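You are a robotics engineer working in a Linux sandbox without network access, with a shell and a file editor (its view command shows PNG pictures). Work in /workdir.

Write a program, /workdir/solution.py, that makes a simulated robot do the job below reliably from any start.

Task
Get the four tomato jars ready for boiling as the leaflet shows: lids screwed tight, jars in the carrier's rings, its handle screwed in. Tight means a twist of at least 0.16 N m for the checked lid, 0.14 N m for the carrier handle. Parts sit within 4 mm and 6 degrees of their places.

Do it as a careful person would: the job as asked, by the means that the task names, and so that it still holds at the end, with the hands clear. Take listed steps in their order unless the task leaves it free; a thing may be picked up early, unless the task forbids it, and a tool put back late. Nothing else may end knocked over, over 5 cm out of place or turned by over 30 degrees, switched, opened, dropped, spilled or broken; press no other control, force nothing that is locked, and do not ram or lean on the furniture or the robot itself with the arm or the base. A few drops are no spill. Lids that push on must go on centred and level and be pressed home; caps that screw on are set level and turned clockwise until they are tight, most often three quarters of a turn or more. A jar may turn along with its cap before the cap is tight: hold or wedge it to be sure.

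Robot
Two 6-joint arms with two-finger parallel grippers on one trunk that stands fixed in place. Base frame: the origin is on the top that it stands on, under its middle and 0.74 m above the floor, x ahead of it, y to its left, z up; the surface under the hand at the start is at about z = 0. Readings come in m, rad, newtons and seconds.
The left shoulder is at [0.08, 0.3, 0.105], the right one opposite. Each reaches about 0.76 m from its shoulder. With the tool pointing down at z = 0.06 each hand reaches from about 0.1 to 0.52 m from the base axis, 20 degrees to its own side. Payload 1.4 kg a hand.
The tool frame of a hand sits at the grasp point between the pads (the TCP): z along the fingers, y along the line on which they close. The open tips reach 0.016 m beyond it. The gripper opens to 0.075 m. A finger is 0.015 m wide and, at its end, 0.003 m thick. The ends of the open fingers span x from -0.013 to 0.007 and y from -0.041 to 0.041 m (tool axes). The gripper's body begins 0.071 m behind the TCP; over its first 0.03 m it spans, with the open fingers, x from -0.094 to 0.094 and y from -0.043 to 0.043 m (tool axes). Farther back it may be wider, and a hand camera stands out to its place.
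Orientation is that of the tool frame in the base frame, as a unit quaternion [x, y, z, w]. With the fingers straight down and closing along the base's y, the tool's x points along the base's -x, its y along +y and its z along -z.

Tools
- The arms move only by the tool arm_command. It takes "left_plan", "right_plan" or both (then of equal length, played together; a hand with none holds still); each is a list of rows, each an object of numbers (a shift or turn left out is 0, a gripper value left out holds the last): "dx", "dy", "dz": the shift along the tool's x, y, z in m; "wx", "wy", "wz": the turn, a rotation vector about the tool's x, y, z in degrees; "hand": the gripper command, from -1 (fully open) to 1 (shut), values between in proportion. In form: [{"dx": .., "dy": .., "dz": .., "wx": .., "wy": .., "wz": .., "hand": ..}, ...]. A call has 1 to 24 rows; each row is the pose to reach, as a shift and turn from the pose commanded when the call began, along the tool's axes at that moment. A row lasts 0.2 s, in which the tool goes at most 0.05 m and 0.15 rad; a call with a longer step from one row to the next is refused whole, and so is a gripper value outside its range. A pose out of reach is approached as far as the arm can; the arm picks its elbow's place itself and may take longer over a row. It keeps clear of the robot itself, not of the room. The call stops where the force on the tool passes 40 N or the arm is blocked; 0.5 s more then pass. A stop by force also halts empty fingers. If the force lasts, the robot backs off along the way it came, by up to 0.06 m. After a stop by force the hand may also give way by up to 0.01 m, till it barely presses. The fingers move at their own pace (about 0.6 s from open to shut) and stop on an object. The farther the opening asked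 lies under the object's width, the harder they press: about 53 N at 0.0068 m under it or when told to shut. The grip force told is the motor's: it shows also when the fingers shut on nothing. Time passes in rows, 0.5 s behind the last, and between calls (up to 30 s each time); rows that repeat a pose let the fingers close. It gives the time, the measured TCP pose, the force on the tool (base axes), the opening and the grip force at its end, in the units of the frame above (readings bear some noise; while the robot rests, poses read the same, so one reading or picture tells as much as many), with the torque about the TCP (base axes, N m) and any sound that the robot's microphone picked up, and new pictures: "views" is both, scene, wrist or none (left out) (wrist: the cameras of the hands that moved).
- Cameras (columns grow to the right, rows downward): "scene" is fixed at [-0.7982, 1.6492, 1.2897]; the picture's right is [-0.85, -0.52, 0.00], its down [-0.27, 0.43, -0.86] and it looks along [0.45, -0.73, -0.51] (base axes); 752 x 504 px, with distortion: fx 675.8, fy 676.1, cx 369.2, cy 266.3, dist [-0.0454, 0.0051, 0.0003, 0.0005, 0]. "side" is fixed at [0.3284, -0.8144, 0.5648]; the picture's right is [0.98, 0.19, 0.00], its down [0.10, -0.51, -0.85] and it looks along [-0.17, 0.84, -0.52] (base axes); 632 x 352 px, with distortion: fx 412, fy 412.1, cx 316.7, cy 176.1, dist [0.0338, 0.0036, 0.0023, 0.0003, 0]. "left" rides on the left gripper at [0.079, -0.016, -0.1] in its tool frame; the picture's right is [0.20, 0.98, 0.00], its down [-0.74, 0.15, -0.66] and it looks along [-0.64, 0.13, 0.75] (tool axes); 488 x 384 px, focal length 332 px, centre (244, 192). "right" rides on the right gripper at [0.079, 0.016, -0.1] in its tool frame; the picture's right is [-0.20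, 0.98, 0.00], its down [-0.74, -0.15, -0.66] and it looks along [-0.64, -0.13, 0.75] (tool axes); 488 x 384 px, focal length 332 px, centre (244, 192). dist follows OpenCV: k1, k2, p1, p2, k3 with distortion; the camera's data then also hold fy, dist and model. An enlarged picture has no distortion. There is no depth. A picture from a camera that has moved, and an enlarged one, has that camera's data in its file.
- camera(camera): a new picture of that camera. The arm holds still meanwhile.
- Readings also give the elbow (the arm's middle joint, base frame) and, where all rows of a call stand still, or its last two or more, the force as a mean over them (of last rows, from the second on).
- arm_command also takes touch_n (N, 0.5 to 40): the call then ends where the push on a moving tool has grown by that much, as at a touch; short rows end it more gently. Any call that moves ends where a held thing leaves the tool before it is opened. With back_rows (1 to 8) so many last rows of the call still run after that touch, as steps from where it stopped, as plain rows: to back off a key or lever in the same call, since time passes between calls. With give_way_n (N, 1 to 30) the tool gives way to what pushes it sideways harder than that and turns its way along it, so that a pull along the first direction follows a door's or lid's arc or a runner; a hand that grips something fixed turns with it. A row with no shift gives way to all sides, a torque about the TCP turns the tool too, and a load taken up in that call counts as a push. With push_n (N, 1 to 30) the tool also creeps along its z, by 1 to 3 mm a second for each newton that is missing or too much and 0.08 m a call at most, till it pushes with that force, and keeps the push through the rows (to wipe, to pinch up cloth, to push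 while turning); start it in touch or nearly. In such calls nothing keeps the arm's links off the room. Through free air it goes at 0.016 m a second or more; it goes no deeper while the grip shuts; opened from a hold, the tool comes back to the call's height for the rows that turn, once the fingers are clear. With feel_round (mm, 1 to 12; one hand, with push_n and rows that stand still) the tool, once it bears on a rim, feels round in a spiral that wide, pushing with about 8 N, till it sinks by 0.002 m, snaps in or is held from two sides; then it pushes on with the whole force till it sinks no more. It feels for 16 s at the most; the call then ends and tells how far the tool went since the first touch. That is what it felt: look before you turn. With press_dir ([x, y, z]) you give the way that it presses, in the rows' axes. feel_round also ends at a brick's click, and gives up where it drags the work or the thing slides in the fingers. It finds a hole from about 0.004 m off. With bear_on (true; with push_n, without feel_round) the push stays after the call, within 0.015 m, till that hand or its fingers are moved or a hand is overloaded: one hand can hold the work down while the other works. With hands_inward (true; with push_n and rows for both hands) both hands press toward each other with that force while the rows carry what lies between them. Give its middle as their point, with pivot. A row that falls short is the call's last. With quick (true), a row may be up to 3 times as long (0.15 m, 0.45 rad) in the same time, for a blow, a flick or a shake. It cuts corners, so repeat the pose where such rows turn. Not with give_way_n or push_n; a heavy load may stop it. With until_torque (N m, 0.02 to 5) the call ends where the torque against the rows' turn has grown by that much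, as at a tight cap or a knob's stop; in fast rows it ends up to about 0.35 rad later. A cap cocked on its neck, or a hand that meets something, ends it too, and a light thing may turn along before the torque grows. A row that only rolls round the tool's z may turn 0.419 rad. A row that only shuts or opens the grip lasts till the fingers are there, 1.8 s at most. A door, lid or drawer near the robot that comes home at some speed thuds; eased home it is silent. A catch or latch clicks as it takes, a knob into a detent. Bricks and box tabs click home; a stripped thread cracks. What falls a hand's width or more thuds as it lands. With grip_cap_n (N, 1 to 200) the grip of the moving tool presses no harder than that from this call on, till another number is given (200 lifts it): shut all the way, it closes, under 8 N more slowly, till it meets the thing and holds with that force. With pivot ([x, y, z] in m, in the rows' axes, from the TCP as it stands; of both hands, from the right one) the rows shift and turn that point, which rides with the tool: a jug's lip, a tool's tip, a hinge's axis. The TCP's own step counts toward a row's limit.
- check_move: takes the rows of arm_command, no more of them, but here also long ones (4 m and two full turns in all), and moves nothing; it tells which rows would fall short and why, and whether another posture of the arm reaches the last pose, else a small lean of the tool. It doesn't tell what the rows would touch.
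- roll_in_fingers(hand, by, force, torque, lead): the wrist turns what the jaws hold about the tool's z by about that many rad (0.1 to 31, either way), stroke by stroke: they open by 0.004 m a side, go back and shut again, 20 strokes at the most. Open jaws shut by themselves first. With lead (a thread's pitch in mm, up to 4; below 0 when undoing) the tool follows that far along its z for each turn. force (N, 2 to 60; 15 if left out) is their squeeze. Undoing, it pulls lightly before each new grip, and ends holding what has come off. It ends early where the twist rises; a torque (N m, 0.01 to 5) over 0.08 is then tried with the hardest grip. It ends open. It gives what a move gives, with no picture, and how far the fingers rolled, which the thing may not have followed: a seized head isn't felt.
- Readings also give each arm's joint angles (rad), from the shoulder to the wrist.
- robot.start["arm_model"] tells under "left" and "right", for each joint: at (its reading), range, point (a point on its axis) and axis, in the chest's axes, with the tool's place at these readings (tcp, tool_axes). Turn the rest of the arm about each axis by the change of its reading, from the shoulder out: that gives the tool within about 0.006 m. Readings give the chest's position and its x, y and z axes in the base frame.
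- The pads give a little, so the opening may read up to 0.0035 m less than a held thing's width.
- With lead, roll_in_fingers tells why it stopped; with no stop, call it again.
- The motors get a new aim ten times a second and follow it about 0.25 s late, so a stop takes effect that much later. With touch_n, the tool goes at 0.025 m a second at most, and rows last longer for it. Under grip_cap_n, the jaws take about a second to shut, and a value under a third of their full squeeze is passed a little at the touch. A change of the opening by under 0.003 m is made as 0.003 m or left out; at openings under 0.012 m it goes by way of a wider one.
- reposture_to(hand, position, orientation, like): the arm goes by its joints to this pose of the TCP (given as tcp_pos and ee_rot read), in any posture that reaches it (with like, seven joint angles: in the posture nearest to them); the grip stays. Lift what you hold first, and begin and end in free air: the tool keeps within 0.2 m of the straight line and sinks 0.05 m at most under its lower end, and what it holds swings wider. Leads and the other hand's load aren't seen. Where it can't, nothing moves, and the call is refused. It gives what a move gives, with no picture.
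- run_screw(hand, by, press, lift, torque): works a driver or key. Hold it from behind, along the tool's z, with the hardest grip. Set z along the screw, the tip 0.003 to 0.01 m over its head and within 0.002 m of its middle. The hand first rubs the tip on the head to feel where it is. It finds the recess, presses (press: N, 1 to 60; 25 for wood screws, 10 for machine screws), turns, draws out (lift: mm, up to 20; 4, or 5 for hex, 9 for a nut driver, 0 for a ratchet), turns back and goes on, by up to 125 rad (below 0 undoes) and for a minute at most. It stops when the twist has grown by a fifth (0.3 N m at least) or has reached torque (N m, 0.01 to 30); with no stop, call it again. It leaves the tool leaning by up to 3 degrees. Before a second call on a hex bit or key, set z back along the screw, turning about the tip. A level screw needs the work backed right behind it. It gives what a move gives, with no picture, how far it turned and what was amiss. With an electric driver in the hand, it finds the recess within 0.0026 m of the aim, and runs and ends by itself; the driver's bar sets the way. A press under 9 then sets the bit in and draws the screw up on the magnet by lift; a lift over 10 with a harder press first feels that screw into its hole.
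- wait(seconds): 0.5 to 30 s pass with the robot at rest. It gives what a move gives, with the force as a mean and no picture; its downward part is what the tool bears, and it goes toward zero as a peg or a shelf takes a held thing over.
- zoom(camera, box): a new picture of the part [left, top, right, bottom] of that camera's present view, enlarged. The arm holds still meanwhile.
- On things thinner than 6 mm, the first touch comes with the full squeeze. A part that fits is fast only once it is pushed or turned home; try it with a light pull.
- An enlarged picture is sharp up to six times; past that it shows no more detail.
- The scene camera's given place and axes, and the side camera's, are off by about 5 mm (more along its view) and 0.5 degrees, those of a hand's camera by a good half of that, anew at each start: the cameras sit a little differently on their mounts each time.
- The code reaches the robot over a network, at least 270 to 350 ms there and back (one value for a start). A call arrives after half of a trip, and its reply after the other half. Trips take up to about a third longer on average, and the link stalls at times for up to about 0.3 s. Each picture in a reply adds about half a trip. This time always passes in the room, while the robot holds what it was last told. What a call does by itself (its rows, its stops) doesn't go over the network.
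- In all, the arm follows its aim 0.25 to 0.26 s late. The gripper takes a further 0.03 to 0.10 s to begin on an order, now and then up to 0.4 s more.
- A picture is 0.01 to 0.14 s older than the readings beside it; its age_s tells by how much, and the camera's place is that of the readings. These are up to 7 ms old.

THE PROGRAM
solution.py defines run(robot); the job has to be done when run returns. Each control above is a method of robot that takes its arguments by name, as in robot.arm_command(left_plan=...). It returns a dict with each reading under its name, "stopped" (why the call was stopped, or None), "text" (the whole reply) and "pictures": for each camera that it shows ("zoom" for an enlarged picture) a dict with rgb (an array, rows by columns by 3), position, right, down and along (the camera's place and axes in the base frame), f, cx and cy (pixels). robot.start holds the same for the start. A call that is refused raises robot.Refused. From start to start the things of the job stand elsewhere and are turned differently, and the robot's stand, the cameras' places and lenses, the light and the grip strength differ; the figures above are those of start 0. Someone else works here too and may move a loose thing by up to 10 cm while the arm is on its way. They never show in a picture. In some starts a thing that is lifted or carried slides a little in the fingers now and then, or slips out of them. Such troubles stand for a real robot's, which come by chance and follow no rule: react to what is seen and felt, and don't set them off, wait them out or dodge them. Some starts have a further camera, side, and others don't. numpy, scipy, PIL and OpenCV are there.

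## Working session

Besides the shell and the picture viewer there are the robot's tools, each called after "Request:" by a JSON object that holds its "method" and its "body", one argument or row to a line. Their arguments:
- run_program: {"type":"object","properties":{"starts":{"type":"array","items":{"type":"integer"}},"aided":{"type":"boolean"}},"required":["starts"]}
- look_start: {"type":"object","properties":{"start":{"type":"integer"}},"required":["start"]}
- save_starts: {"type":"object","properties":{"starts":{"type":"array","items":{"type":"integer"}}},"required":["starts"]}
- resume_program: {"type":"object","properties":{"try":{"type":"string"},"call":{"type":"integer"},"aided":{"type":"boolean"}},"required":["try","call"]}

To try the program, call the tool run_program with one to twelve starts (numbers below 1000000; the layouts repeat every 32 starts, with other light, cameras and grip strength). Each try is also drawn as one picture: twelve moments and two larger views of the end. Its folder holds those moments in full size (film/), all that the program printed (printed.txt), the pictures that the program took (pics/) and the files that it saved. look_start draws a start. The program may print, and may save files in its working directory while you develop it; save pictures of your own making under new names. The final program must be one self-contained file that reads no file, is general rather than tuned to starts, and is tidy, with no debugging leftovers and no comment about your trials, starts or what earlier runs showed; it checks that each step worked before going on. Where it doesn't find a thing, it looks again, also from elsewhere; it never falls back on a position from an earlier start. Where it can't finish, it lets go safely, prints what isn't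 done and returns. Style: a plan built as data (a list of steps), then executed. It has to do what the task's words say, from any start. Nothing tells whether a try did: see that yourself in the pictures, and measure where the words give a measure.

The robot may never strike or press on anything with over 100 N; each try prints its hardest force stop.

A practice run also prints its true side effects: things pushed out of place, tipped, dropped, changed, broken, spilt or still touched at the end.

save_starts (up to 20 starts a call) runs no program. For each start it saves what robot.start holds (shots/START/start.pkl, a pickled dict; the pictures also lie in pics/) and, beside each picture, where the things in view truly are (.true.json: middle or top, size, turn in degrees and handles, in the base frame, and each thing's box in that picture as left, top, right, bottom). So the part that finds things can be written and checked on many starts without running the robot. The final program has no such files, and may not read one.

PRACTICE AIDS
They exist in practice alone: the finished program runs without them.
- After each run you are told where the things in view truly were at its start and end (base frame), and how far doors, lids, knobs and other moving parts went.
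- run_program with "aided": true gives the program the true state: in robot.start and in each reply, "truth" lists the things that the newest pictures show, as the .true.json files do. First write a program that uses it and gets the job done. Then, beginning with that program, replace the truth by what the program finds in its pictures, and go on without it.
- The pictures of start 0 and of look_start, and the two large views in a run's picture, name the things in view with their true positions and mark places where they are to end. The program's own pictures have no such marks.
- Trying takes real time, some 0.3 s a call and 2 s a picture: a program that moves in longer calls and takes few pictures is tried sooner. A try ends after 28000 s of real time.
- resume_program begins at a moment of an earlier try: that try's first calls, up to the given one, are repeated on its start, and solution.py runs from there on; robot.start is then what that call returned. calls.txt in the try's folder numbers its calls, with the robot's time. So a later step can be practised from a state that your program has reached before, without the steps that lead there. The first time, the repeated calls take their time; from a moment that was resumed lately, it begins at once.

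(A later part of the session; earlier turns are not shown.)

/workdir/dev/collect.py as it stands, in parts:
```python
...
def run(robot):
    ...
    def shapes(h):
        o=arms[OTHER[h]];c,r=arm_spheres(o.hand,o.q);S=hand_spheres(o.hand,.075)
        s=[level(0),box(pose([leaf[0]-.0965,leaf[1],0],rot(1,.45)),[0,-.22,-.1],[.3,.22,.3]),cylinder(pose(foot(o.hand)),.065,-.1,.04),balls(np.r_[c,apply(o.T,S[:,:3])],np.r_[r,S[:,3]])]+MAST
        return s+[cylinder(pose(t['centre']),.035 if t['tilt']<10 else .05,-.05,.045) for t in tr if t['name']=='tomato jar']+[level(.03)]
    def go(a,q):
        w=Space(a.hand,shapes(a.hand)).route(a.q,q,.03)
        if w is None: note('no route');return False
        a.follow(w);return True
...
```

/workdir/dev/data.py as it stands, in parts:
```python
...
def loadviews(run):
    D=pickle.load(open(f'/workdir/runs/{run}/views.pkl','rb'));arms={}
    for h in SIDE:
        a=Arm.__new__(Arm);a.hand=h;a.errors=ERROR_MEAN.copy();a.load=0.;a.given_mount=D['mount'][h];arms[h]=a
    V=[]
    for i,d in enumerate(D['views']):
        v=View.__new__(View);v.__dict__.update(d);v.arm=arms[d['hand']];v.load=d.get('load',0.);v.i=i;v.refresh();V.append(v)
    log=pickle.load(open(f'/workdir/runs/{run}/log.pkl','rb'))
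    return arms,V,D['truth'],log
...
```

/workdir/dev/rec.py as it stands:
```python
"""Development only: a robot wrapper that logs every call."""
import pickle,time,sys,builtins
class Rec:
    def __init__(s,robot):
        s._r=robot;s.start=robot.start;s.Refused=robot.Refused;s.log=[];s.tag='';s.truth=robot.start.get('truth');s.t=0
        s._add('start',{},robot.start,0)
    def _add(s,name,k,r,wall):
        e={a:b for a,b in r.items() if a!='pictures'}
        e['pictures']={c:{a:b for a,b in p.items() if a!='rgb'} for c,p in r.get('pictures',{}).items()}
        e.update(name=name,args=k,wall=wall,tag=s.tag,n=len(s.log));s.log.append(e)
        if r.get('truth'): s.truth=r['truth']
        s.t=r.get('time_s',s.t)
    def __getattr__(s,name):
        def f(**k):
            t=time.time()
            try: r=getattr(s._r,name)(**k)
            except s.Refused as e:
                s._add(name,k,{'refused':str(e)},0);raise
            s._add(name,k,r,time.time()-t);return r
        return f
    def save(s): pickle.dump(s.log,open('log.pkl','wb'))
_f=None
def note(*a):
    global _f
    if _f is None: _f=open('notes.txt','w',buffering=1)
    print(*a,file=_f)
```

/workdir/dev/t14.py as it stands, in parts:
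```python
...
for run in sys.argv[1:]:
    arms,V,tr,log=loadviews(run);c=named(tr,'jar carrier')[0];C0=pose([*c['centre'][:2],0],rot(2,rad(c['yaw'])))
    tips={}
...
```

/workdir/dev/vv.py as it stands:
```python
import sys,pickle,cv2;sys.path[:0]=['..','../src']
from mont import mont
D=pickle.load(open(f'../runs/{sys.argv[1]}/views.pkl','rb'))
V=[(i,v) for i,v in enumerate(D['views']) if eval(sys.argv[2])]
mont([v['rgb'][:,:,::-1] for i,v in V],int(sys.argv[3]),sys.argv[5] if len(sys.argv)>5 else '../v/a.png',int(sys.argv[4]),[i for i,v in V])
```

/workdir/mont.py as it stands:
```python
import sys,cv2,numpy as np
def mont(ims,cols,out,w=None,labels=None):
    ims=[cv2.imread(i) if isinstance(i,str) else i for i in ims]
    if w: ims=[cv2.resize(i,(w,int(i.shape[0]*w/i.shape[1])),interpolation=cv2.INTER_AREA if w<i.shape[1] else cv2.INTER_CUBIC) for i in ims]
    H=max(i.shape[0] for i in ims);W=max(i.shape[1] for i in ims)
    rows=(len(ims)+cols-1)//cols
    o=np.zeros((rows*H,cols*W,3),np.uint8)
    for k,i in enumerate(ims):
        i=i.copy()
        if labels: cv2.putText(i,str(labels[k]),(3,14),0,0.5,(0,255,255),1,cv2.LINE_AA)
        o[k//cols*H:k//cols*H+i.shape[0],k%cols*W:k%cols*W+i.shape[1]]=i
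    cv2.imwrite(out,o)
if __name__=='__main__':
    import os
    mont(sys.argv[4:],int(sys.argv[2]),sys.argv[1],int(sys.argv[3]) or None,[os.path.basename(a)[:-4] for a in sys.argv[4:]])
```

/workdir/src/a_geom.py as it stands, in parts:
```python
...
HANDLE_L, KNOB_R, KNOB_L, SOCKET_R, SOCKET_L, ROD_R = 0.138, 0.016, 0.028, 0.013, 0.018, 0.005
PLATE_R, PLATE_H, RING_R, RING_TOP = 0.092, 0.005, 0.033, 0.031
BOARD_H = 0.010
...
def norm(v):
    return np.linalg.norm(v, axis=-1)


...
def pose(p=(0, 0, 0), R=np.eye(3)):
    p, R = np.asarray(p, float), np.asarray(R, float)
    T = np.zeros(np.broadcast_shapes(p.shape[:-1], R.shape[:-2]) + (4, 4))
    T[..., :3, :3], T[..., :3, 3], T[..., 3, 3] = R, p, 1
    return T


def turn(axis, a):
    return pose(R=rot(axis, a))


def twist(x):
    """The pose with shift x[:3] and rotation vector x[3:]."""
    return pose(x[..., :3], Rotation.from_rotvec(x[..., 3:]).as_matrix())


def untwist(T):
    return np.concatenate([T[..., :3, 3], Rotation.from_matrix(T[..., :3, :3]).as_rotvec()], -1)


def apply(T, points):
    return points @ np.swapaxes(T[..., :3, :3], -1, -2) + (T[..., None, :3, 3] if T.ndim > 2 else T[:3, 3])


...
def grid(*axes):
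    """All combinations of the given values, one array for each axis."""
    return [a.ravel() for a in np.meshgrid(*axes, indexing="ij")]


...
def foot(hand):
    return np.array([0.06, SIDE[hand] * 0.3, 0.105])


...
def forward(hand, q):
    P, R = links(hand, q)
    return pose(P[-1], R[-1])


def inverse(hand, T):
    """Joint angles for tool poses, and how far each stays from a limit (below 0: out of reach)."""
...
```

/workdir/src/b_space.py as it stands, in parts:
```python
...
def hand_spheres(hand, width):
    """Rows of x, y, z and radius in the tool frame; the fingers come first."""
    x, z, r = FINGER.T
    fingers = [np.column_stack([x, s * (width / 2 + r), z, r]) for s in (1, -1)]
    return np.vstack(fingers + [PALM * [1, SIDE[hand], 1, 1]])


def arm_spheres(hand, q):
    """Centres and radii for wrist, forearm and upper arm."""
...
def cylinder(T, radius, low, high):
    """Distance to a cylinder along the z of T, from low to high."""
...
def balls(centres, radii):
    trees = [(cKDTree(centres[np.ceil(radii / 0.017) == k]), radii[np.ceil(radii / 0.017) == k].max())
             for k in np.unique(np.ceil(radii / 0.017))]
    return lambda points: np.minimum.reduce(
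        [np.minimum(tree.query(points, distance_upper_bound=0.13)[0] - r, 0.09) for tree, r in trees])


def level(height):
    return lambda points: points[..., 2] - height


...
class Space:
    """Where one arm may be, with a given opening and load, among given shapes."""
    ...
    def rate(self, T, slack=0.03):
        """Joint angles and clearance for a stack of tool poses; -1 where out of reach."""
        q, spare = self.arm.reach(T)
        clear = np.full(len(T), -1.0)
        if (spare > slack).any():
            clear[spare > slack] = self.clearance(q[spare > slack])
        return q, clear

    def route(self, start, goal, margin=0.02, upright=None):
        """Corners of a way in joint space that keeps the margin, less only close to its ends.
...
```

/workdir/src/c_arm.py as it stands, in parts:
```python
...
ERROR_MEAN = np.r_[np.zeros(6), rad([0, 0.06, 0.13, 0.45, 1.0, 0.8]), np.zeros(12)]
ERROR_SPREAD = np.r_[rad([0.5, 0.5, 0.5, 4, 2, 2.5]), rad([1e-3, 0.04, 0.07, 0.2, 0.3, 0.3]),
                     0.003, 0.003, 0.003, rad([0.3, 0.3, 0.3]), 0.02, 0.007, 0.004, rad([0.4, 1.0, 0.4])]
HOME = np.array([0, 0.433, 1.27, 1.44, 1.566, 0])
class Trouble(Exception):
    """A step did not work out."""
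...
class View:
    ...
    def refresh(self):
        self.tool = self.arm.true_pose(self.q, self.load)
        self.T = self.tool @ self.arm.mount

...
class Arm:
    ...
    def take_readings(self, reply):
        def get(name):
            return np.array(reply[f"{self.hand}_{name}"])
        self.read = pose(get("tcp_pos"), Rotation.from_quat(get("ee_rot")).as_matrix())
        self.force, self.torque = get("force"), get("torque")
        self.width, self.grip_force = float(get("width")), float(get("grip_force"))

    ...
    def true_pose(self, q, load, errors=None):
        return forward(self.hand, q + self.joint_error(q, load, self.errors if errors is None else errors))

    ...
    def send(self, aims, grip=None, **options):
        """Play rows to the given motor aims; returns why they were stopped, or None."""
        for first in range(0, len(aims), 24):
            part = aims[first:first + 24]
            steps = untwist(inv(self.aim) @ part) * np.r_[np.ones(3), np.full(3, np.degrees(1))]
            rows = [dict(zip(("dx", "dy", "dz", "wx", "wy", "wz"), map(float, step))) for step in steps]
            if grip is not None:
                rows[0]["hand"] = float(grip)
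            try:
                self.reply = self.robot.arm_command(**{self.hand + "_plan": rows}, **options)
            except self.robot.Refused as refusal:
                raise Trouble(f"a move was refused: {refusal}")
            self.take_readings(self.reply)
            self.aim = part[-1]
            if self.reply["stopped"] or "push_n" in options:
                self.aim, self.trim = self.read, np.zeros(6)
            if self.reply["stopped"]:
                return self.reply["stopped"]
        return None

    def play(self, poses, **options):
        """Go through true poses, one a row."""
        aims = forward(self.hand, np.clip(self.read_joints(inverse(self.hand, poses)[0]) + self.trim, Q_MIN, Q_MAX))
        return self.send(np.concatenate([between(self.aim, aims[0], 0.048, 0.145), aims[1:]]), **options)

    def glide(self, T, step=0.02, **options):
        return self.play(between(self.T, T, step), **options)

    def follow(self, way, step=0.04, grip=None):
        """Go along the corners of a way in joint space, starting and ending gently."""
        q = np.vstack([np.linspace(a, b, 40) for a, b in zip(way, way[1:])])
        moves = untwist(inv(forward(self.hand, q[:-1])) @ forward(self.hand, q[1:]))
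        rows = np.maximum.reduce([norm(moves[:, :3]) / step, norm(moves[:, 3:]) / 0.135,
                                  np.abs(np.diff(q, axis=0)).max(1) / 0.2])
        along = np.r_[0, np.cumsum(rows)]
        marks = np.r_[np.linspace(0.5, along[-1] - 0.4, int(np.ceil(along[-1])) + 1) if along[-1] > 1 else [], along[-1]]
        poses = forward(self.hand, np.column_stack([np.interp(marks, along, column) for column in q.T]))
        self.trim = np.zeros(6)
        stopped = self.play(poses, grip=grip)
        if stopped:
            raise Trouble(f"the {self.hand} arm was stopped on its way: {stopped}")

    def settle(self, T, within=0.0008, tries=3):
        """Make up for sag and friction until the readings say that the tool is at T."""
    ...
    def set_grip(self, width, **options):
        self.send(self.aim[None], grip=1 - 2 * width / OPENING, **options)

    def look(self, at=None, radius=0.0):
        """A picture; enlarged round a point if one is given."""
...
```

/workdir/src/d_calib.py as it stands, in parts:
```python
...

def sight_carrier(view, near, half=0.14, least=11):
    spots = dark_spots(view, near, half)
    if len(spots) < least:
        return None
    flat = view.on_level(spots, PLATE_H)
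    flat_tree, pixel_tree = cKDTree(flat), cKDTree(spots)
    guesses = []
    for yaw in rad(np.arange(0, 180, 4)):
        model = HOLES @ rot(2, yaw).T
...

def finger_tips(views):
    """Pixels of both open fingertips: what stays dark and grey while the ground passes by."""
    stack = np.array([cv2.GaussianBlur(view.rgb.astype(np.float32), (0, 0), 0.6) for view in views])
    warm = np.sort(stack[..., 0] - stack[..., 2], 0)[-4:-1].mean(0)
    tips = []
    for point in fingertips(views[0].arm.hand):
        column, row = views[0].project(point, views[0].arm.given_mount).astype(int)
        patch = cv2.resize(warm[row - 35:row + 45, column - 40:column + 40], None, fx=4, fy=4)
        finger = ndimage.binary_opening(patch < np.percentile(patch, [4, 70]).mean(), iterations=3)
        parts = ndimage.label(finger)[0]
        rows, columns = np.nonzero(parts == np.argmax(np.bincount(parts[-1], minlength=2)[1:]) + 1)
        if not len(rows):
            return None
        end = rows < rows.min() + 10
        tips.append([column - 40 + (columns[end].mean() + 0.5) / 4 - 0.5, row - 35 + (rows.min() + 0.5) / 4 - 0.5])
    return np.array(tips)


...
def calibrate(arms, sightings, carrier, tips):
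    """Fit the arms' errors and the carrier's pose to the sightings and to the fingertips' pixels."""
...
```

```bash
cd /workdir; python3 - <<'E'
s=open('src/d_calib.py').read()
a=s.index('def finger_tips')
s=s[:a]+'''def calibrate(arms, sightings, carrier):
    """Fit the arms' errors and the carrier's pose to the sightings; those that don't agree are left out."""
    n = len(ERROR_MEAN)
    for sighting in sightings:
        sighting.carrier(carrier)
    sightings = sorted(sightings, key=lambda s: arms.index(s.view.arm))

    def misfit(x):
        C = carrier @ twist(np.r_[x[0], x[1], 0, 0, 0, x[2]])
        parts, priors = [], [x[3:]]
        for arm, z in zip(arms, x[3:].reshape(-1, n)):
            errors = ERROR_MEAN + ERROR_SPREAD * z
            group = [s for s in sightings if s.view.arm is arm]
            tools = arm.true_pose(np.array([HOME] + [s.view.q for s in group]), 0.0, errors)
            priors.append(((tools[0] - forward(arm.hand, HOME))[:3, 3] + 0.0045 * Z) / 0.002)
            if group:
                off = untwist(inv(C @ np.array([s.camera for s in group])) @ tools[1:] @ arm.given_mount @ twist(errors[12:18]))
                off = np.einsum("nij,nj->ni", np.array([s.weight for s in group]), off)
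                parts.append((off / (1 + (norm(off)[:, None] / 6) ** 2) ** 0.25).ravel())
        return np.concatenate(parts + priors)
    x = np.r_[np.zeros(3), *[(arm.errors - ERROR_MEAN) / ERROR_SPREAD for arm in arms]]
    while sightings:
        x = least_squares(misfit, x, method="lm", ftol=1e-4).x
        worst = norm(misfit(x)[:6 * len(sightings)].reshape(-1, 6))
        if worst.max() < 6:
            break
        del sightings[worst.argmax()]
    for arm, z in zip(arms, x[3:].reshape(-1, n)):
        arm.errors = ERROR_MEAN + ERROR_SPREAD * z
    for sighting in sightings:
        sighting.view.refresh()
    return carrier @ twist(np.r_[x[0], x[1], 0, 0, 0, x[2]]), sightings
'''
s=s.replace("least=11","least=13")
open('src/d_calib.py','w').write(s)
E
cat > dev/exp.py <<'E'
"""Development only: aided experiments that can be resumed."""
import os,sys,pickle,time,traceback
from d_calib import *
from rec import *
np.set_printoptions(precision=2,suppress=True,linewidth=190)
PARK=np.array([-.9,-.6,1.7,1.45,1.57,0])
def viewposes(arm,P,dists,leans):
    az,le,d,ro=grid(np.arange(0,6.28,.26),leans,dists,np.arange(0,6.28,.26))
    return pose(P)@turn(2,az)@turn(1,np.pi-le)@pose(-d[:,None]*Z)@turn(2,ro-az)@turn(0,np.full(len(az),-.3))@inv(arm.mount)
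class Lab:
    def __init__(s,robot):
        s.no=int(os.getcwd().split('start')[-1]);s.file=f'/workdir/dev/state_{s.no}.pkl';s.robot=r=Rec(robot);s.views=[]
        fresh=robot.start.get('time_s',1)==0
        s.state=dict(at={},things=r.truth) if fresh else pickle.load(open(s.file,'rb'))
        if not fresh:
            r.start=dict(robot.start,pictures=s.state['pics'])
        else: s.state['pics']={h:robot.start['pictures'][h] for h in SIDE}
        s.arms={h:Arm(r,h) for h in SIDE};s.things=s.state['things'];s.mem={}
        if fresh: s.state['mount']={h:a.given_mount for h,a in s.arms.items()};s.calib()
        else:
            d,s.things,s.mem=s.state['at'][robot.start['time_s']]
            for h,a in s.arms.items(): a.given_mount=s.state['mount'][h];a.errors,a.aim,a.trim,a.load=d[h]
    def mark(s,name):
        s.robot.wait(seconds=.5);s.state['at'][s.robot.t]=pickle.loads(pickle.dumps(({h:(a.errors,a.aim,a.trim,a.load) for h,a in s.arms.items()},s.things,s.mem)))
        pickle.dump(s.state,open(s.file,'wb'));print('MARK',name,'call',len(s.robot.log)-1,'t',s.robot.t)
    def named(s,n): return [t for t in s.things if n in t['name']]
    def truth(s,t=None,cam='scene'):
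        tr=s.robot.camera(camera=cam)['truth']
        for n in {x['name'] for x in tr}:
            old=[x for x in s.things if x['name']==n];new=[x for x in tr if x['name']==n]
            while old and new:
                _,i,j=min((norm(np.subtract(o['centre'],w['centre'])),i,j) for i,o in enumerate(old) for j,w in enumerate(new));old.pop(i).update(new.pop(j))
        return t and (t['centre'],t['yaw'],t['tilt'])
    def shapes(s,h,skip=(),low=0.0):
        o=s.arms[OTHER[h]];c,r=arm_spheres(o.hand,o.q);S=hand_spheres(o.hand,o.width);leaf=s.named('leaflet')[0]['centre']
        out=[level(low),box(pose([leaf[0]-.0965,leaf[1],0],rot(1,.45)),[0,-.22,-.1],[.3,.22,.3]),cylinder(pose(foot(o.hand)),.065,-.1,.04),balls(np.r_[c,apply(o.T,S[:,:3])],np.r_[r,S[:,3]])]+MAST
        out+=[cylinder(pose(t['centre']),.028 if t['tilt']<10 else .05,-.05,.045 if t['tilt']<10 else .03) for t in s.named('tomato jar') if not any(t is k for k in skip)]
        return out
    def go(s,a,q,load=NOTHING,skip=(),margin=.02,upright=None):
        w=Space(a,s.shapes(a.hand,skip,.02),a.width,load).route(a.q,q,margin,upright)
        if w is None: raise Trouble('no route')
        a.follow(w)
    def shot(s,a,tag,*args):
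        v=a.look(*args);s.views.append(dict(hand=a.hand,tag=tag,n=len(s.robot.log)-1,q=v.q,f=v.f,centre=v.centre,width=v.width,load=v.load,rgb=v.rgb,truth=s.robot.truth));return v
    def carrier(s):
        c=s.named('jar carrier')[0];return pose([*c['centre'][:2],0],rot(2,rad(c['yaw'])))
    def calib(s):
        for h,a in s.arms.items():
            q=a.q;q[1]-=.35;a.follow([a.q,q]);s.go(a,PARK)
        C=s.carrier();S=[]
        for h,a in s.arms.items():
            sp=Space(a,s.shapes(h,low=.03));q,c=sp.rate(viewposes(a,C[:3,3],[.24,.3,.38],[.1,.3,.5]),.06);q=q[c>.035];ch=[]
            for k in range(8):
                d=np.min([norm((q-p)*[1,1,1,1,1,.5]) for p in ch],0) if ch else q[:,5]
                ch.append(q[np.argmax(d)])
            for p in sorted(ch,key=lambda p:-p[5]):
                s.go(a,p,margin=.03);g=sight_carrier(s.shot(a,'calib',C[:3,3],.11),C[:3,3])
                if g: S.append(g)
            s.go(a,PARK,margin=.03)
        n=len(S);C2,S=calibrate(list(s.arms.values()),S,C);print('calib',n,len(S),untwist(inv(C)@C2)[[0,1,5]]*[1e3,1e3,57],[np.degrees(a.errors[3:6]).round(1) for a in s.arms.values()])
        s.mem['C']=C2;s.mark('calib')
    def tell(s,a,name,T=None):
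        r=a.reply;off='' if T is None else ' off %s'%(np.r_[(a.T-T)[:3,3]*1e3,np.degrees(Rotation.from_matrix(a.T[:3,:3]@T[:3,:3].T).as_rotvec())].round(1))
        note(name,'t',r['time_s'],'p',(a.T[:3,3]*1e3).round(1),off,'F',a.force,'M',a.torque,'w %.1f g %.0f'%(a.width*1e3,a.grip_force),r['stopped'] or '')
    def end(s):
        s.robot.save();pickle.dump(dict(views=s.views,mount=s.state['mount'],truth=s.things,errors={h:a.errors for h,a in s.arms.items()}),open('views.pkl','wb'))
def runner(f):
    def run(robot):
        lab=Lab(robot)
        try: f(lab)
        except Exception: print(traceback.format_exc()[-700:])
        lab.end()
    return run
DOWN=turn(1,np.pi)
def tops(P,az,tilt):
    """tool at P, closing axis turned by az, tilted about it"""
    return pose(P)@turn(2,az)@turn(1,np.pi-tilt)
E
cat > dev/e1.py <<'E'
from exp import *
@runner
def run(L):
    a=L.arms['left'];C=L.mem['C'];rings=apply(C,RINGS);rings=rings[np.argsort(rings[:,1])]
    for k,jar in enumerate(sorted(L.named('tomato jar'),key=lambda t:t['centre'][1])):
        L.truth();J=np.array(jar['centre'])+.012*Z;R=rings[k]+(PLATE_H+.053)*Z
        sp=Space(a,L.shapes('left',[jar],.01));sp2=Space(a,L.shapes('left',[jar],.031),.066)
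        az=np.arange(0,6.28,.13);best=None
        for tilt in (0,.17,.35,.52,.7):
            def ok(sp,P,up):
                T=tops(P,az,np.full(len(az),tilt));q,c=sp.rate(T,.08);q2,c2=sp.rate(pose(up*Z)@T,.08);return T,np.minimum(np.minimum(c,c2),.012)-.003*np.abs(q[:,5])
            T1,c1=ok(sp,J,.07);T2,c2=ok(sp2,R,.07)
            if min(c1.max(),c2.max())>.003: break
        G,P=T1[c1.argmax()],T2[c2.argmax()];note('jar',k,'tilt',tilt,c1.max(),c2.max())
        L.go(a,inverse('left',pose(.07*Z)@G)[0]);L.tell(a,'above',pose(.07*Z)@G);a.settle(pose(.07*Z)@G);L.shot(a,'prejar')
        a.glide(G);a.settle(G);L.tell(a,'at',G);a.set_grip(0);L.tell(a,'shut',G);a.load=.25
        a.glide(pose(.07*Z)@G);L.tell(a,'lifted',pose(.07*Z)@G);a.settle(pose(.07*Z)@G);L.tell(a,'settled',pose(.07*Z)@G);note('  truth',L.truth(jar),'want',J+.058*Z);L.shot(a,'heldjar')
        load=np.array([[*apply(inv(G),J+z*Z),.033] for z in(-.035,-.01,.01)])
        L.go(a,inverse('left',pose(.07*Z)@P)[0],load,[jar],.015,G[2,:3]);jar['centre']=list(R)
        A=pose(.032*Z)@P;a.glide(A);L.tell(a,'over',A);a.settle(A);L.tell(a,'over',A);note('  truth',L.truth(jar),'want',R+.02*Z);L.shot(a,'jarover')
        why=a.glide(pose(-.008*Z)@P,.005,touch_n=8);L.tell(a,'down',P);note(a.reply['text'][:300] if k==0 else '');note('  truth',L.truth(jar))
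        a.send(a.aim[None]);L.tell(a,'zero row',P)
        a.load=0;a.set_grip(.068);L.tell(a,'open',P);a.glide(pose(.07*Z)@P);a.set_grip(.075);note('  truth',L.truth(jar),'ring',rings[k]);L.shot(a,'jarin')
    L.go(a,PARK);L.mark('jars')
E
cat > solution.py <<'E'
import sys;sys.path[:0]=['/workdir/src','/workdir/dev']
from e1 import run
E
cd dev; python3 -c "
import sys;sys.path[:0]=['/workdir/src','/workdir/dev']
import e1"
```

```text
(no output)
```

Request:
{"method": "run_program", "body": {
  "starts": [22,15],
  "aided": true
}}

```text
start 22: the program ran to its end; ended at 241 s after 161 calls; force stops 0; side effects: none; picture: runs/008_start22/film.png
truly, at the start (base frame, m): jar carrier middle [0.262, 0.027, 0.016], turned 15.0 degrees; tomato jar middle [0.297, 0.333, 0.051], turned 129.0 degrees; tomato jar middle [0.208, 0.373, 0.051], turned -175.0 degrees; tomato jar middle [0.422, 0.324, 0.051], turned 0.0 degrees; tomato jar middle [0.382, 0.208, 0.051], turned -36.0 degrees; checked lid middle [0.404, -0.326, 0.016], turned 176.0 degrees; checked lid middle [0.221, -0.253, 0.016], turned -116.0 degrees; checked lid middle [0.195, -0.168, 0.016], turned -2.0 degrees; checked lid middle [0.415, -0.169, 0.016], turned -13.0 degrees; carrier handle middle [0.382, -0.259, 0.024], turned 1.0 degrees; jar board middle [0.335, 0.277, 0.005], turned -90.0 degrees; lid board middle [0.311, -0.243, 0.011], turned -90.0 degrees; trivet base middle [0.575, 0.367, 0.011], turned -90.0 degrees; preserves leaflet middle [0.59, 0.01, 0.133], turned -91.0 degrees
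truly, at the end (base frame, m): jar carrier middle [0.262, 0.027, 0.016], turned 15.0 degrees; tomato jar middle [0.212, 0.057, 0.05], turned 82.0 degrees; tomato jar middle [0.288, 0.075, 0.05], turned -164.0 degrees; tomato jar middle [0.311, -0.002, 0.05], turned -55.0 degrees; tomato jar middle [0.382, 0.208, 0.051], turned -36.0 degrees; checked lid middle [0.404, -0.326, 0.016], turned 176.0 degrees; checked lid middle [0.221, -0.253, 0.016], turned -116.0 degrees; checked lid middle [0.195, -0.168, 0.016], turned -2.0 degrees; checked lid middle [0.415, -0.169, 0.016], turned -13.0 degrees; carrier handle middle [0.382, -0.259, 0.024], turned 1.0 degrees; lid board middle [0.311, -0.243, 0.011], turned -90.0 degrees; jar board middle [0.335, 0.277, 0.005], turned -90.0 degrees
calib 16 16 [ 0.98 -0.68 -0.21] [array([-3.6,  0.7,  0.6]), array([ 2.7, -0.3,  0.9])]
MARK calib call 41 t 89.0
MARK jars call 161 t 240.3

start 15: the program ran to its end; ended at 235 s after 153 calls; force stops 0; side effects: none; picture: runs/008_start15/film.png
truly, at the start (base frame, m): jar carrier middle [0.285, 0.069, 0.016], turned 99.0 degrees; tomato jar middle [0.221, 0.398, 0.051], turned 19.0 degrees; tomato jar middle [0.275, 0.229, 0.051], turned 128.0 degrees; tomato jar middle [0.219, 0.307, 0.051], turned -3.0 degrees; tomato jar middle [0.419, 0.262, 0.051], turned 124.0 degrees; checked lid middle [0.306, -0.192, 0.016], turned -81.0 degrees; checked lid middle [0.231, -0.184, 0.016], turned 176.0 degrees; checked lid middle [0.42, -0.101, 0.016], turned 12.0 degrees; checked lid middle [0.444, -0.243, 0.016], turned 9.0 degrees; carrier handle middle [0.368, -0.229, 0.019], turned -146.0 degrees; jar board middle [0.3, 0.327, 0.005], turned -83.0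 degrees; lid board middle [0.346, -0.162, 0.011], turned -93.0 degrees; trivet base middle [0.575, 0.417, 0.011], turned -90.0 degrees; preserves leaflet middle [0.595, 0.077, 0.133], turned -90.0 degrees
truly, at the end (base frame, m): jar carrier middle [0.285, 0.069, 0.016], turned 99.0 degrees; tomato jar middle [0.319, 0.116, 0.05], turned 27.0 degrees; tomato jar middle [0.251, 0.022, 0.05], turned 91.0 degrees; tomato jar middle [0.24, 0.102, 0.05], turned 45.0 degrees; tomato jar middle [0.332, 0.036, 0.05], turned 102.0 degrees; checked lid middle [0.306, -0.192, 0.016], turned -81.0 degrees; checked lid middle [0.231, -0.184, 0.016], turned 176.0 degrees; checked lid middle [0.42, -0.101, 0.016], turned 12.0 degrees; checked lid middle [0.444, -0.243, 0.016], turned 9.0 degrees; carrier handle middle [0.368, -0.229, 0.019], turned -146.0 degrees; jar board middle [0.3, 0.327, 0.005], turned -83.0 degrees; lid board middle [0.346, -0.162, 0.011], turned -93.0 degrees
calib 16 16 [ 0.17 -0.63 -0.63] [array([ 0.4,  0.4, -0.5]), array([-2.1,  0.7,  0.8])]
MARK calib call 42 t 92.0
MARK jars call 153 t 234.4
```

```bash
cd /workdir; head -48 runs/008_start22/notes.txt | cut -c1-230; grep -A1 "^down" runs/008_start15/notes.txt | cut -c1-230
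```

```text
jar 0 tilt 0.17 0.011929622887526997 0.010333084422577743
above t 93.2 p [380.7 206.5 130.8]  off [-1.3 -1.5 -2.2 -0.2  0.  -0.1] F [-5.8  1.2 -3.7] M [0.01 0.01 0.03] w 75.1 g 0 
at t 102.0 p [382.5 208.3  62.7]  off [ 0.5  0.3 -0.3  0.1  0.3 -0. ] F [ 4.5 -0.7  0.6] M [ 0.04  0.08 -0.01] w 75.1 g 0 
shut t 103.8 p [382.5 208.6  63.2]  off [ 0.5  0.6  0.2 -0.1 -0.1 -0. ] F [ 0.4 -0.5  0.1] M [0.01 0.04 0.  ] w 55.1 g 59 
lifted t 106.2 p [384.1 208.6 131.4]  off [ 2.1  0.6 -1.6 -0.  -0.1  0.1] F [-1.8  1.1 -0.1] M [-0.01  0.    0.  ] w 0.0 g 45 stopped in row 4 (left hand): the held thing left the tool; the commanded pose is now the measured one
settled t 108.4 p [381.8 208.6 133.5]  off [-0.2  0.6  0.5  0.  -0.1 -0. ] F [ 3.5 -1.2  1.6] M [-0.01 -0.03  0.02] w 0.0 g 46 
  truth ([0.382, 0.208, 0.051], -36.0, 0) want [0.38 0.21 0.12]
over t 113.6 p [231.1 -20.9  90.8]  off [-3.4  1.8  0.8  0.2  0.2 -0.2] F [ 3.8 -4.4  1.6] M [0.02 0.   0.  ] w 0.0 g 45 
over t 114.7 p [233.8 -23.   90.2]  off [-0.6 -0.3  0.2 -0.1 -0.   0.1] F [-4.2  6.1 -1.5] M [ 0.03  0.04 -0.03] w 0.0 g 45 
  truth ([0.382, 0.208, 0.051], -36.0, 0) want [ 0.23 -0.02  0.08]
down t 118.5 p [236.6 -25.5  51.3]  off [ 2.2 -2.8 -6.7 -0.3 -0.1  0.2] F [-0.4  0.2  1.5] M [0.04 0.06 0.01] w 0.0 g 45 
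time_s: 118.5
left_tcp_pos: [0.2405, -0.0134, 0.0586]
left_ee_rot: [0.519, 0.853, -0.047, 0.045]
left_force: [-0.4, 0.2, 1.5]
left_torque: [0.04, 0.06, 0.01]
left_width: 0.0
left_grip_force: 44.8
left_joint angles: [1.037, 0.419, 0.0, 1.567, 1.033, 1.531, -0.054]
left_elbow: [0.125, 0.1912, 0.346]
r
  truth ([0.382, 0.208, 0.051], -36.0, 0)
zero row t 120.2 p [236.1 -24.4  51. ]  off [ 1.7 -1.7 -7.  -0.1 -0.   0.3] F [ 0.3 -2.2  0.8] M [0.06 0.01 0.  ] w 0.0 g 46 
open t 121.7 p [236.6 -24.6  50.7]  off [ 2.1 -2.  -7.3 -0.2 -0.1  0.3] F [ 3.1 -1.9  0.1] M [0.01 0.04 0.  ] w 68.0 g 0 
  truth ([0.382, 0.208, 0.051], -36.0, 0) ring [ 0.23 -0.02  0.  ]
jar 1 tilt 0.17 0.011818960671512899 0.010208988600489716
above t 129.8 p [421.4 324.6 131.6]  off [-0.6  0.6 -1.4 -0.2 -0.1 -0.1] F [-3.3  0.  -0.5] M [0.01 0.08 0.07] w 74.8 g 0 
at t 136.4 p [422.1 324.2  62.9]  off [ 0.1  0.2 -0.1  0.   0.2  0.2] F [-6.   0.8 -1.2] M [ 0.   -0.02 -0.01] w 74.8 g 0 
shut t 138.3 p [423.4 324.6  62.9]  off [ 1.4  0.6 -0.1  0.   0.1  0.2] F [2.7 0.5 2.8] M [-0.03 -0.06  0.03] w 54.7 g 60 
lifted t 140.1 p [424.9 323.5 131.9]  off [ 2.9 -0.5 -1.1  0.   0.3 -0. ] F [-7.2  0.  -5.5] M [-0.02  0.   -0.03] w 54.7 g 59 
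settled t 143.5 p [421.3 324.1 132.5]  off [-0.7  0.1 -0.5  0.  -0.1  0.2] F [ 2.8  0.5 -2.2] M [0.01 0.09 0.03] w 54.7 g 59 
  truth ([0.42, 0.323, 0.121], 0.0, 0) want [0.42 0.32 0.12]
over t 149.4 p [311.6  -1.4  87.8]  off [-0.7  0.7 -2.2  0.4  0.3 -0. ] F [ 4.1 -5.2 -1.2] M [ 0.06  0.09 -0.02] w 54.7 g 59 
over t 152.6 p [314.2  -3.   91.1]  off [ 1.8 -1.   1.1  0.2  0.  -0. ] F [-5.9  4.2 -4.8] M [-0.02 -0.03 -0.01] w 54.7 g 58 
  truth ([0.311, -0.003, 0.081], -55.0, 0) want [ 0.31 -0.    0.08]
down t 156.4 p [313.8  -2.   60.4]  off [1.4 0.1 2.4 0.4 0.2 0.1] F [-3.7  3.7 -2.8] M [-0.02  0.01 -0.02] w 54.7 g 59 stopped in row 9 (left hand): the force on the tool changed by as much as was asked; the commanded pose now lie

  truth ([0.311, -0.002, 0.05], -55.0, 0)
zero row t 158.0 p [314.1  -1.4  60.6]  off [1.7 0.6 2.6 0.1 0.  0.2] F [ 3.1 -3.8  2.9] M [0.14 0.01 0.03] w 54.7 g 59 
open t 159.1 p [315.3  -2.2  61.5]  off [ 2.9 -0.1  3.5 -0.3  0.1  0.2] F [ 2.2 -3.4  0.7] M [0.03 0.02 0.02] w 68.0 g 0 
  truth ([0.311, -0.002, 0.05], -55.0, 0) ring [ 0.31 -0.    0.  ]
jar 2 tilt 0 0.011978838276797554 0.010175031990256468
above t 167.0 p [299.2 333.1 130.2]  off [ 2.2  0.1 -2.8 -0.2 -0.2  0.2] F [3.9 0.2 1.7] M [-0.01  0.    0.08] w 74.8 g 0 
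at t 173.5 p [297.  332.8  62.5]  off [-0.  -0.2 -0.5 -0.   0.   0.1] F [4.4 0.6 1.2] M [-0.03  0.07 -0.03] w 74.8 g 0 
shut t 175.4 p [297.5 333.1  62.8]  off [ 0.5  0.1 -0.2  0.1  0.   0.1] F [2.4 1.2 1.2] M [-0.04  0.05  0.  ] w 54.7 g 59 
lifted t 177.1 p [298.  333.4 132.2]  off [ 1.   0.4 -0.8  0.2 -0.1  0.1] F [-0.5 -0.4 -4.2] M [-0.08 -0.01 -0.04] w 54.7 g 59 
settled t 178.2 p [297.4 333.  133.4]  off [ 0.4 -0.   0.4  0.2 -0.   0.1] F [-3.4 -0.9 -4.4] M [-0.05 -0.02 -0.03] w 54.7 g 59 
  truth ([0.298, 0.334, 0.122], 129.0, 0) want [0.3  0.33 0.12]
down t 119.1 p [251.8  24.3  60.2]  off [ 0.2  0.8  2.2 -0.4 -0.1  0.2] F [-2.9  4.9 -1.6] M [ 0.   -0.02  0.  ] w 54.5 g 52 stopped in row 9 (left hand): the force on the tool changed by as much as was asked; the commanded pose n
time_s: 119.1
--
down t 155.3 p [331.2  35.8  59.9]  off [-0.1  0.5  1.9 -0.4 -0.2  0.1] F [-3.9  2.1 -0.4] M [ 0.04  0.07 -0.04] w 54.5 g 52 stopped in row 8 (left hand): the force on the tool changed by as much as was asked; the commanded pose n

--
down t 188.4 p [239.2 102.   60.9]  off [-0.6 -1.3  2.9 -0.   0.1  0.2] F [-3.1  3.1 -2. ] M [-0.05 -0.11 -0.01] w 54.7 g 52 stopped in row 8 (left hand): the force on the tool changed by as much as was asked; the commanded pose n

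--
down t 221.9 p [317.5 115.   60.7]  off [-2.1  0.   2.7 -0.3  0.2  0.2] F [-3.8  2.  -0.6] M [ 0.1  -0.08  0.  ] w 54.5 g 53 stopped in row 9 (left hand): the force on the tool changed by as much as was asked; the commanded pose n
```

```bash
cd /workdir; grep -h "^down" runs/008_start15/notes.txt | head -1 | cut -c130-; sed -i 's/PLATE_R, PLATE_H, RING_R, RING_TOP = 0.092, 0.005/PLATE_R, PLATE_H, RING_R, RING_TOP = 0.092, 0.009/' src/a_geom.py; sed -i 's/((tools\[0\] - forward(arm.hand, HOME))\[:3, 3\] + 0.0045 \* Z) \/ 0.002/(tools[0] - forward(arm.hand, HOME))[:3, 3] \/ 0.002/' src/d_calib.py
cd dev; python3 - <<'E'
import pickle
for n in (15,22):
    s=pickle.load(open(f'state_{n}.pkl','rb'))
    for t,(d,_,_) in s['at'].items():
        for h in d: d[h][0][20]+=.004
    pickle.dump(s,open(f'state_{n}.pkl','wb'))
E
python3 vv.py 008_start15 "v['tag']!='calib'" 4 400
```

```text
ped in row 9 (left hand): the force on the tool changed by as much as was asked; the commanded pose now lies on the row's line, as far along as the tool got
```

View /workdir/v/a.png

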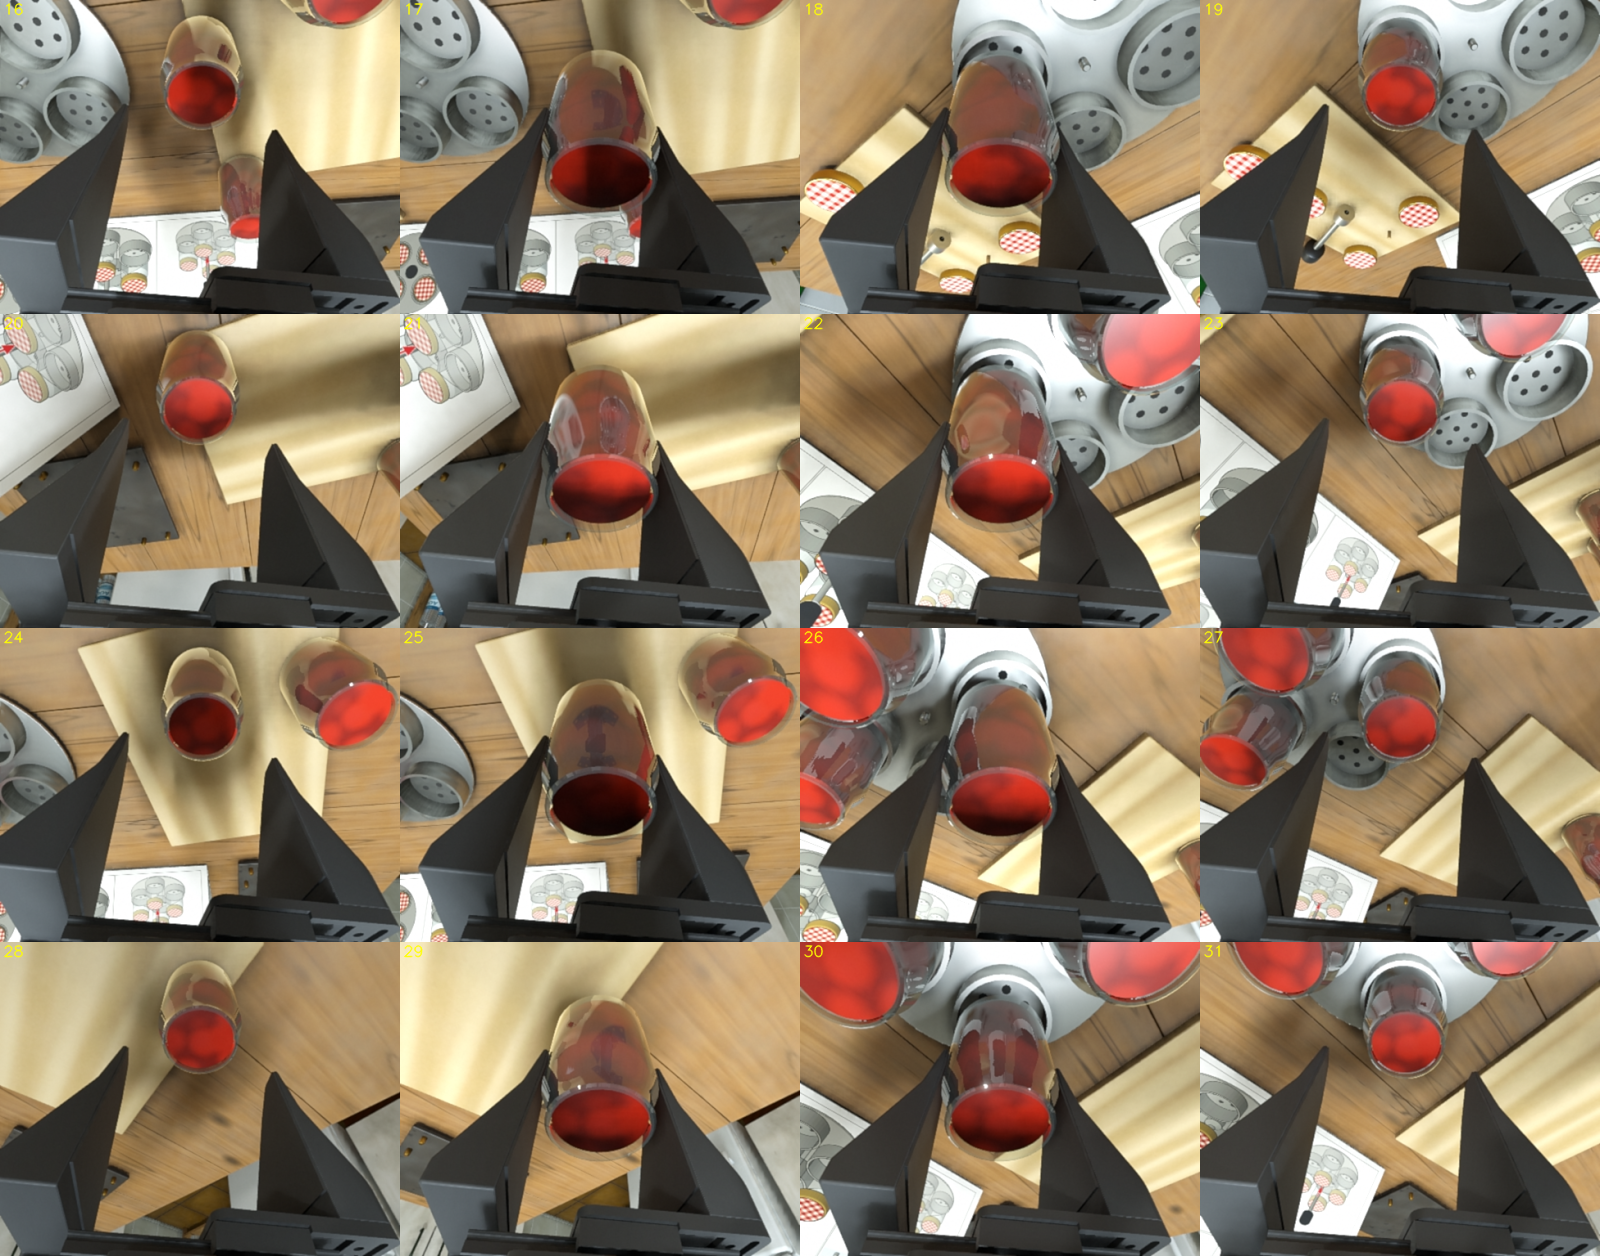

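```bash
cd /workdir; python3 - <<'E'
s=open('src/c_arm.py').read()
s=s.replace('''            self.aim = part[-1]
            if self.reply["stopped"] or "push_n" in options:
                self.aim, self.trim = self.read, np.zeros(6)
''','''            self.aim = part[-1]
            if self.reply["stopped"] or "push_n" in options:
                self.aim, self.trim = self.read, np.zeros(6)
''')
s=s.replace('''            raise Trouble(f"the {self.hand} arm was stopped on its way: {stopped}")
''','''            raise Trouble(f"the {self.hand} arm was stopped on its way: {stopped}")
        self.aim = self.aim @ twist(0.4 * untwist(inv(self.aim) @ self.read))
''')
open('src/c_arm.py','w').write(s)
E
cat > dev/e2.py <<'E'
from exp import *
def extra(a):
    t=a.reply['text'];return ' | '.join(l for l in t.split('\n') if not l.startswith(('left_','right_','time_s','chest','truth')))[:420]
def about(P,ang): return pose(P)@turn(2,ang)@pose(-P)
@runner
def run(L):
    a=L.arms['right'];L.truth();jars=sorted(L.named('tomato jar'),key=lambda t:norm(np.subtract(t['centre'],foot('right'))));lids=sorted(L.named('checked lid'),key=lambda t:t['centre'][0])
    for k,(jar,lid,push) in enumerate(zip(jars[:2],lids,(0,15))):
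        L.truth();J=np.array(lid['centre'])+.011*Z;R=np.r_[jar['centre'][:2],.091+.007]
        sp=Space(a,L.shapes('right',[],.0));sp2=Space(a,L.shapes('right',[jar],.031),.066)
        az=np.arange(0,6.28,.1);n=14
        for tilt in (0,.17,.35,.52):
            T1=tops(J+.005*np.sin(tilt)*Z,az,np.full(len(az),tilt));q,c1=sp.rate(T1,.08);c1=np.minimum(np.minimum(c1,sp.rate(pose(.05*Z)@T1,.08)[1]),.005)-.001*np.abs(q[:,5])
            T2=tops(R+.005*np.sin(tilt)*Z,az,np.full(len(az),tilt));q,c=sp2.rate(T2,.05);c=np.minimum(c,sp2.rate(pose(.02*Z)@T2,.03)[1]);c2=np.min([np.roll(c,i) for i in range(n+1)],0)
            if min(c1.max(),c2.max())>.003: break
        G,P=T1[c1.argmax()],T2[c2.argmax()];note('lid',k,'tilt',tilt,c1.max(),c2.max(),'jar',jar['centre'],jar['yaw'])
        A=pose(.05*Z)@G;L.go(a,inverse('right',A)[0]);L.tell(a,'above',A)
        if k==0:
            for i in range(4): a.reply=L.robot.wait(seconds=1);a.take_readings(a.reply);L.tell(a,' wait',A)
        L.shot(a,'prelid');a.glide(G);L.tell(a,'at',G);a.settle(G);L.tell(a,'at',G);a.set_grip(0);L.tell(a,'shut',G);note('  truth',L.truth(lid))
        a.glide(A);L.tell(a,'lifted',A);note('  truth',L.truth(lid));L.shot(a,'heldlid')
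        load=np.array([[*apply(inv(G),np.array(J)-.011*Z),.03]])
        A=pose(.02*Z)@P;L.go(a,inverse('right',A)[0],load,[jar],.015);a.settle(A);L.tell(a,'over',A);note('  truth',L.truth(lid));L.shot(a,'lidover')
        a.glide(pose(-.008*Z)@P,.004,touch_n=5);L.tell(a,'down',P);note('  truth',L.truth(lid),L.truth(jar));L.shot(a,'lidon')
        for s in range(7):
            S=a.T;opt=dict(push_n=push,press_dir=list(-S[2,:3])) if push else {}
            for half in range(2):
                a.play(about(R,-.1*np.arange(1,n//2+1)-half*.1*(n//2))@S,until_torque=.5,**opt);L.tell(a,f'stroke {s}',P);note('    ',extra(a));L.truth();note('  truth',lid['centre'],lid['yaw'],lid['tilt'],jar['centre'],jar['yaw'],jar['tilt'])
                if a.reply['stopped']: break
            if a.reply['stopped']: break
            a.set_grip(.064);S=a.T;turned=np.arctan2(*(P[:3,:3]@S[:3,:3].T)[[1,0],0]);h=lid['centre'][2]+.011+.005*np.sin(tilt)-P[2,3]
            a.play(pose(h*Z)@about(R,np.linspace(-turned,0,n+1))@P);a.settle(pose(h*Z)@P);a.set_grip(0);L.tell(a,'  regrip',P)
        a.set_grip(.066);a.glide(pose(.02*Z)@a.T);a.set_grip(.075);L.shot(a,'done');note('  truth',L.truth(lid),L.truth(jar))
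    L.go(a,PARK);L.mark('lids')
E
sed -i 's/from e1/from e2/' solution.py
```

```text
(no output)
```

Request:
{"method": "resume_program", "body": {
  "try": "008_start15",
  "call": 153,
  "aided": true
}}

```text
start 15: the program ran to its end; ended at 293 s after 42 calls; force stops 2, the hardest at 58 N; side effects: bm rack is still touched; bm jar1 is still touched; picture: runs/009_start15/film.png
truly, at the start (base frame, m): jar carrier middle [0.285, 0.069, 0.016], turned 99.0 degrees; tomato jar middle [0.221, 0.398, 0.051], turned 19.0 degrees; tomato jar middle [0.275, 0.229, 0.051], turned 128.0 degrees; tomato jar middle [0.219, 0.307, 0.051], turned -3.0 degrees; tomato jar middle [0.419, 0.262, 0.051], turned 124.0 degrees; checked lid middle [0.306, -0.192, 0.016], turned -81.0 degrees; checked lid middle [0.231, -0.184, 0.016], turned 176.0 degrees; checked lid middle [0.42, -0.101, 0.016], turned 12.0 degrees; checked lid middle [0.444, -0.243, 0.016], turned 9.0 degrees; carrier handle middle [0.368, -0.229, 0.019], turned -146.0 degrees; jar board middle [0.3, 0.327, 0.005], turned -83.0 degrees; lid board middle [0.346, -0.162, 0.011], turned -93.0 degrees; trivet base middle [0.575, 0.417, 0.011], turned -90.0 degrees; preserves leaflet middle [0.595, 0.077, 0.133], turned -90.0 degrees
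truly, at the end (base frame, m): jar carrier middle [0.278, 0.097, 0.016], turned 123.0 degrees; tomato jar middle [0.29, 0.155, 0.05], turned 53.0 degrees; tomato jar middle [0.266, 0.039, 0.05], turned 132.0 degrees; tomato jar middle [0.221, 0.11, 0.05], turned 70.0 degrees; tomato jar middle [0.333, 0.099, 0.056], turned 109.0 degrees; checked lid middle [0.306, -0.192, 0.016], turned -81.0 degrees; checked lid middle [0.402, 0.05, 0.006], turned -144.0 degrees; checked lid middle [0.42, -0.101, 0.016], turned 12.0 degrees; checked lid middle [0.444, -0.243, 0.016], turned 9.0 degrees; carrier handle middle [0.368, -0.229, 0.019], turned -146.0 degrees; lid board middle [0.346, -0.162, 0.011], turned -93.0 degrees; jar board middle [0.3, 0.327, 0.005], turned -83.0 degrees; preserves leaflet middle [0.595, 0.077, 0.133], turned -90.0 degrees
Traceback (most recent call last):
  File "/workdir/dev/exp.py", line 70, in run
    try: f(lab)
         ~^^^^^
  File "/workdir/dev/e2.py", line 32, in run
    a.play(pose(h*Z)@about(R,np.linspace(-turned,0,n+1))@P);a.settle(pose(h*Z)@P);a.set_grip(0);L.tell(a,'  regrip',P)
                                                            ~~~~~~~~^^^^^^^^^^^^^
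  File "/workdir/src/c_arm.py", line 170, in settle
    raise Trouble(f"the {self.hand} arm met something")
c_arm.Trouble: the right arm met something
```

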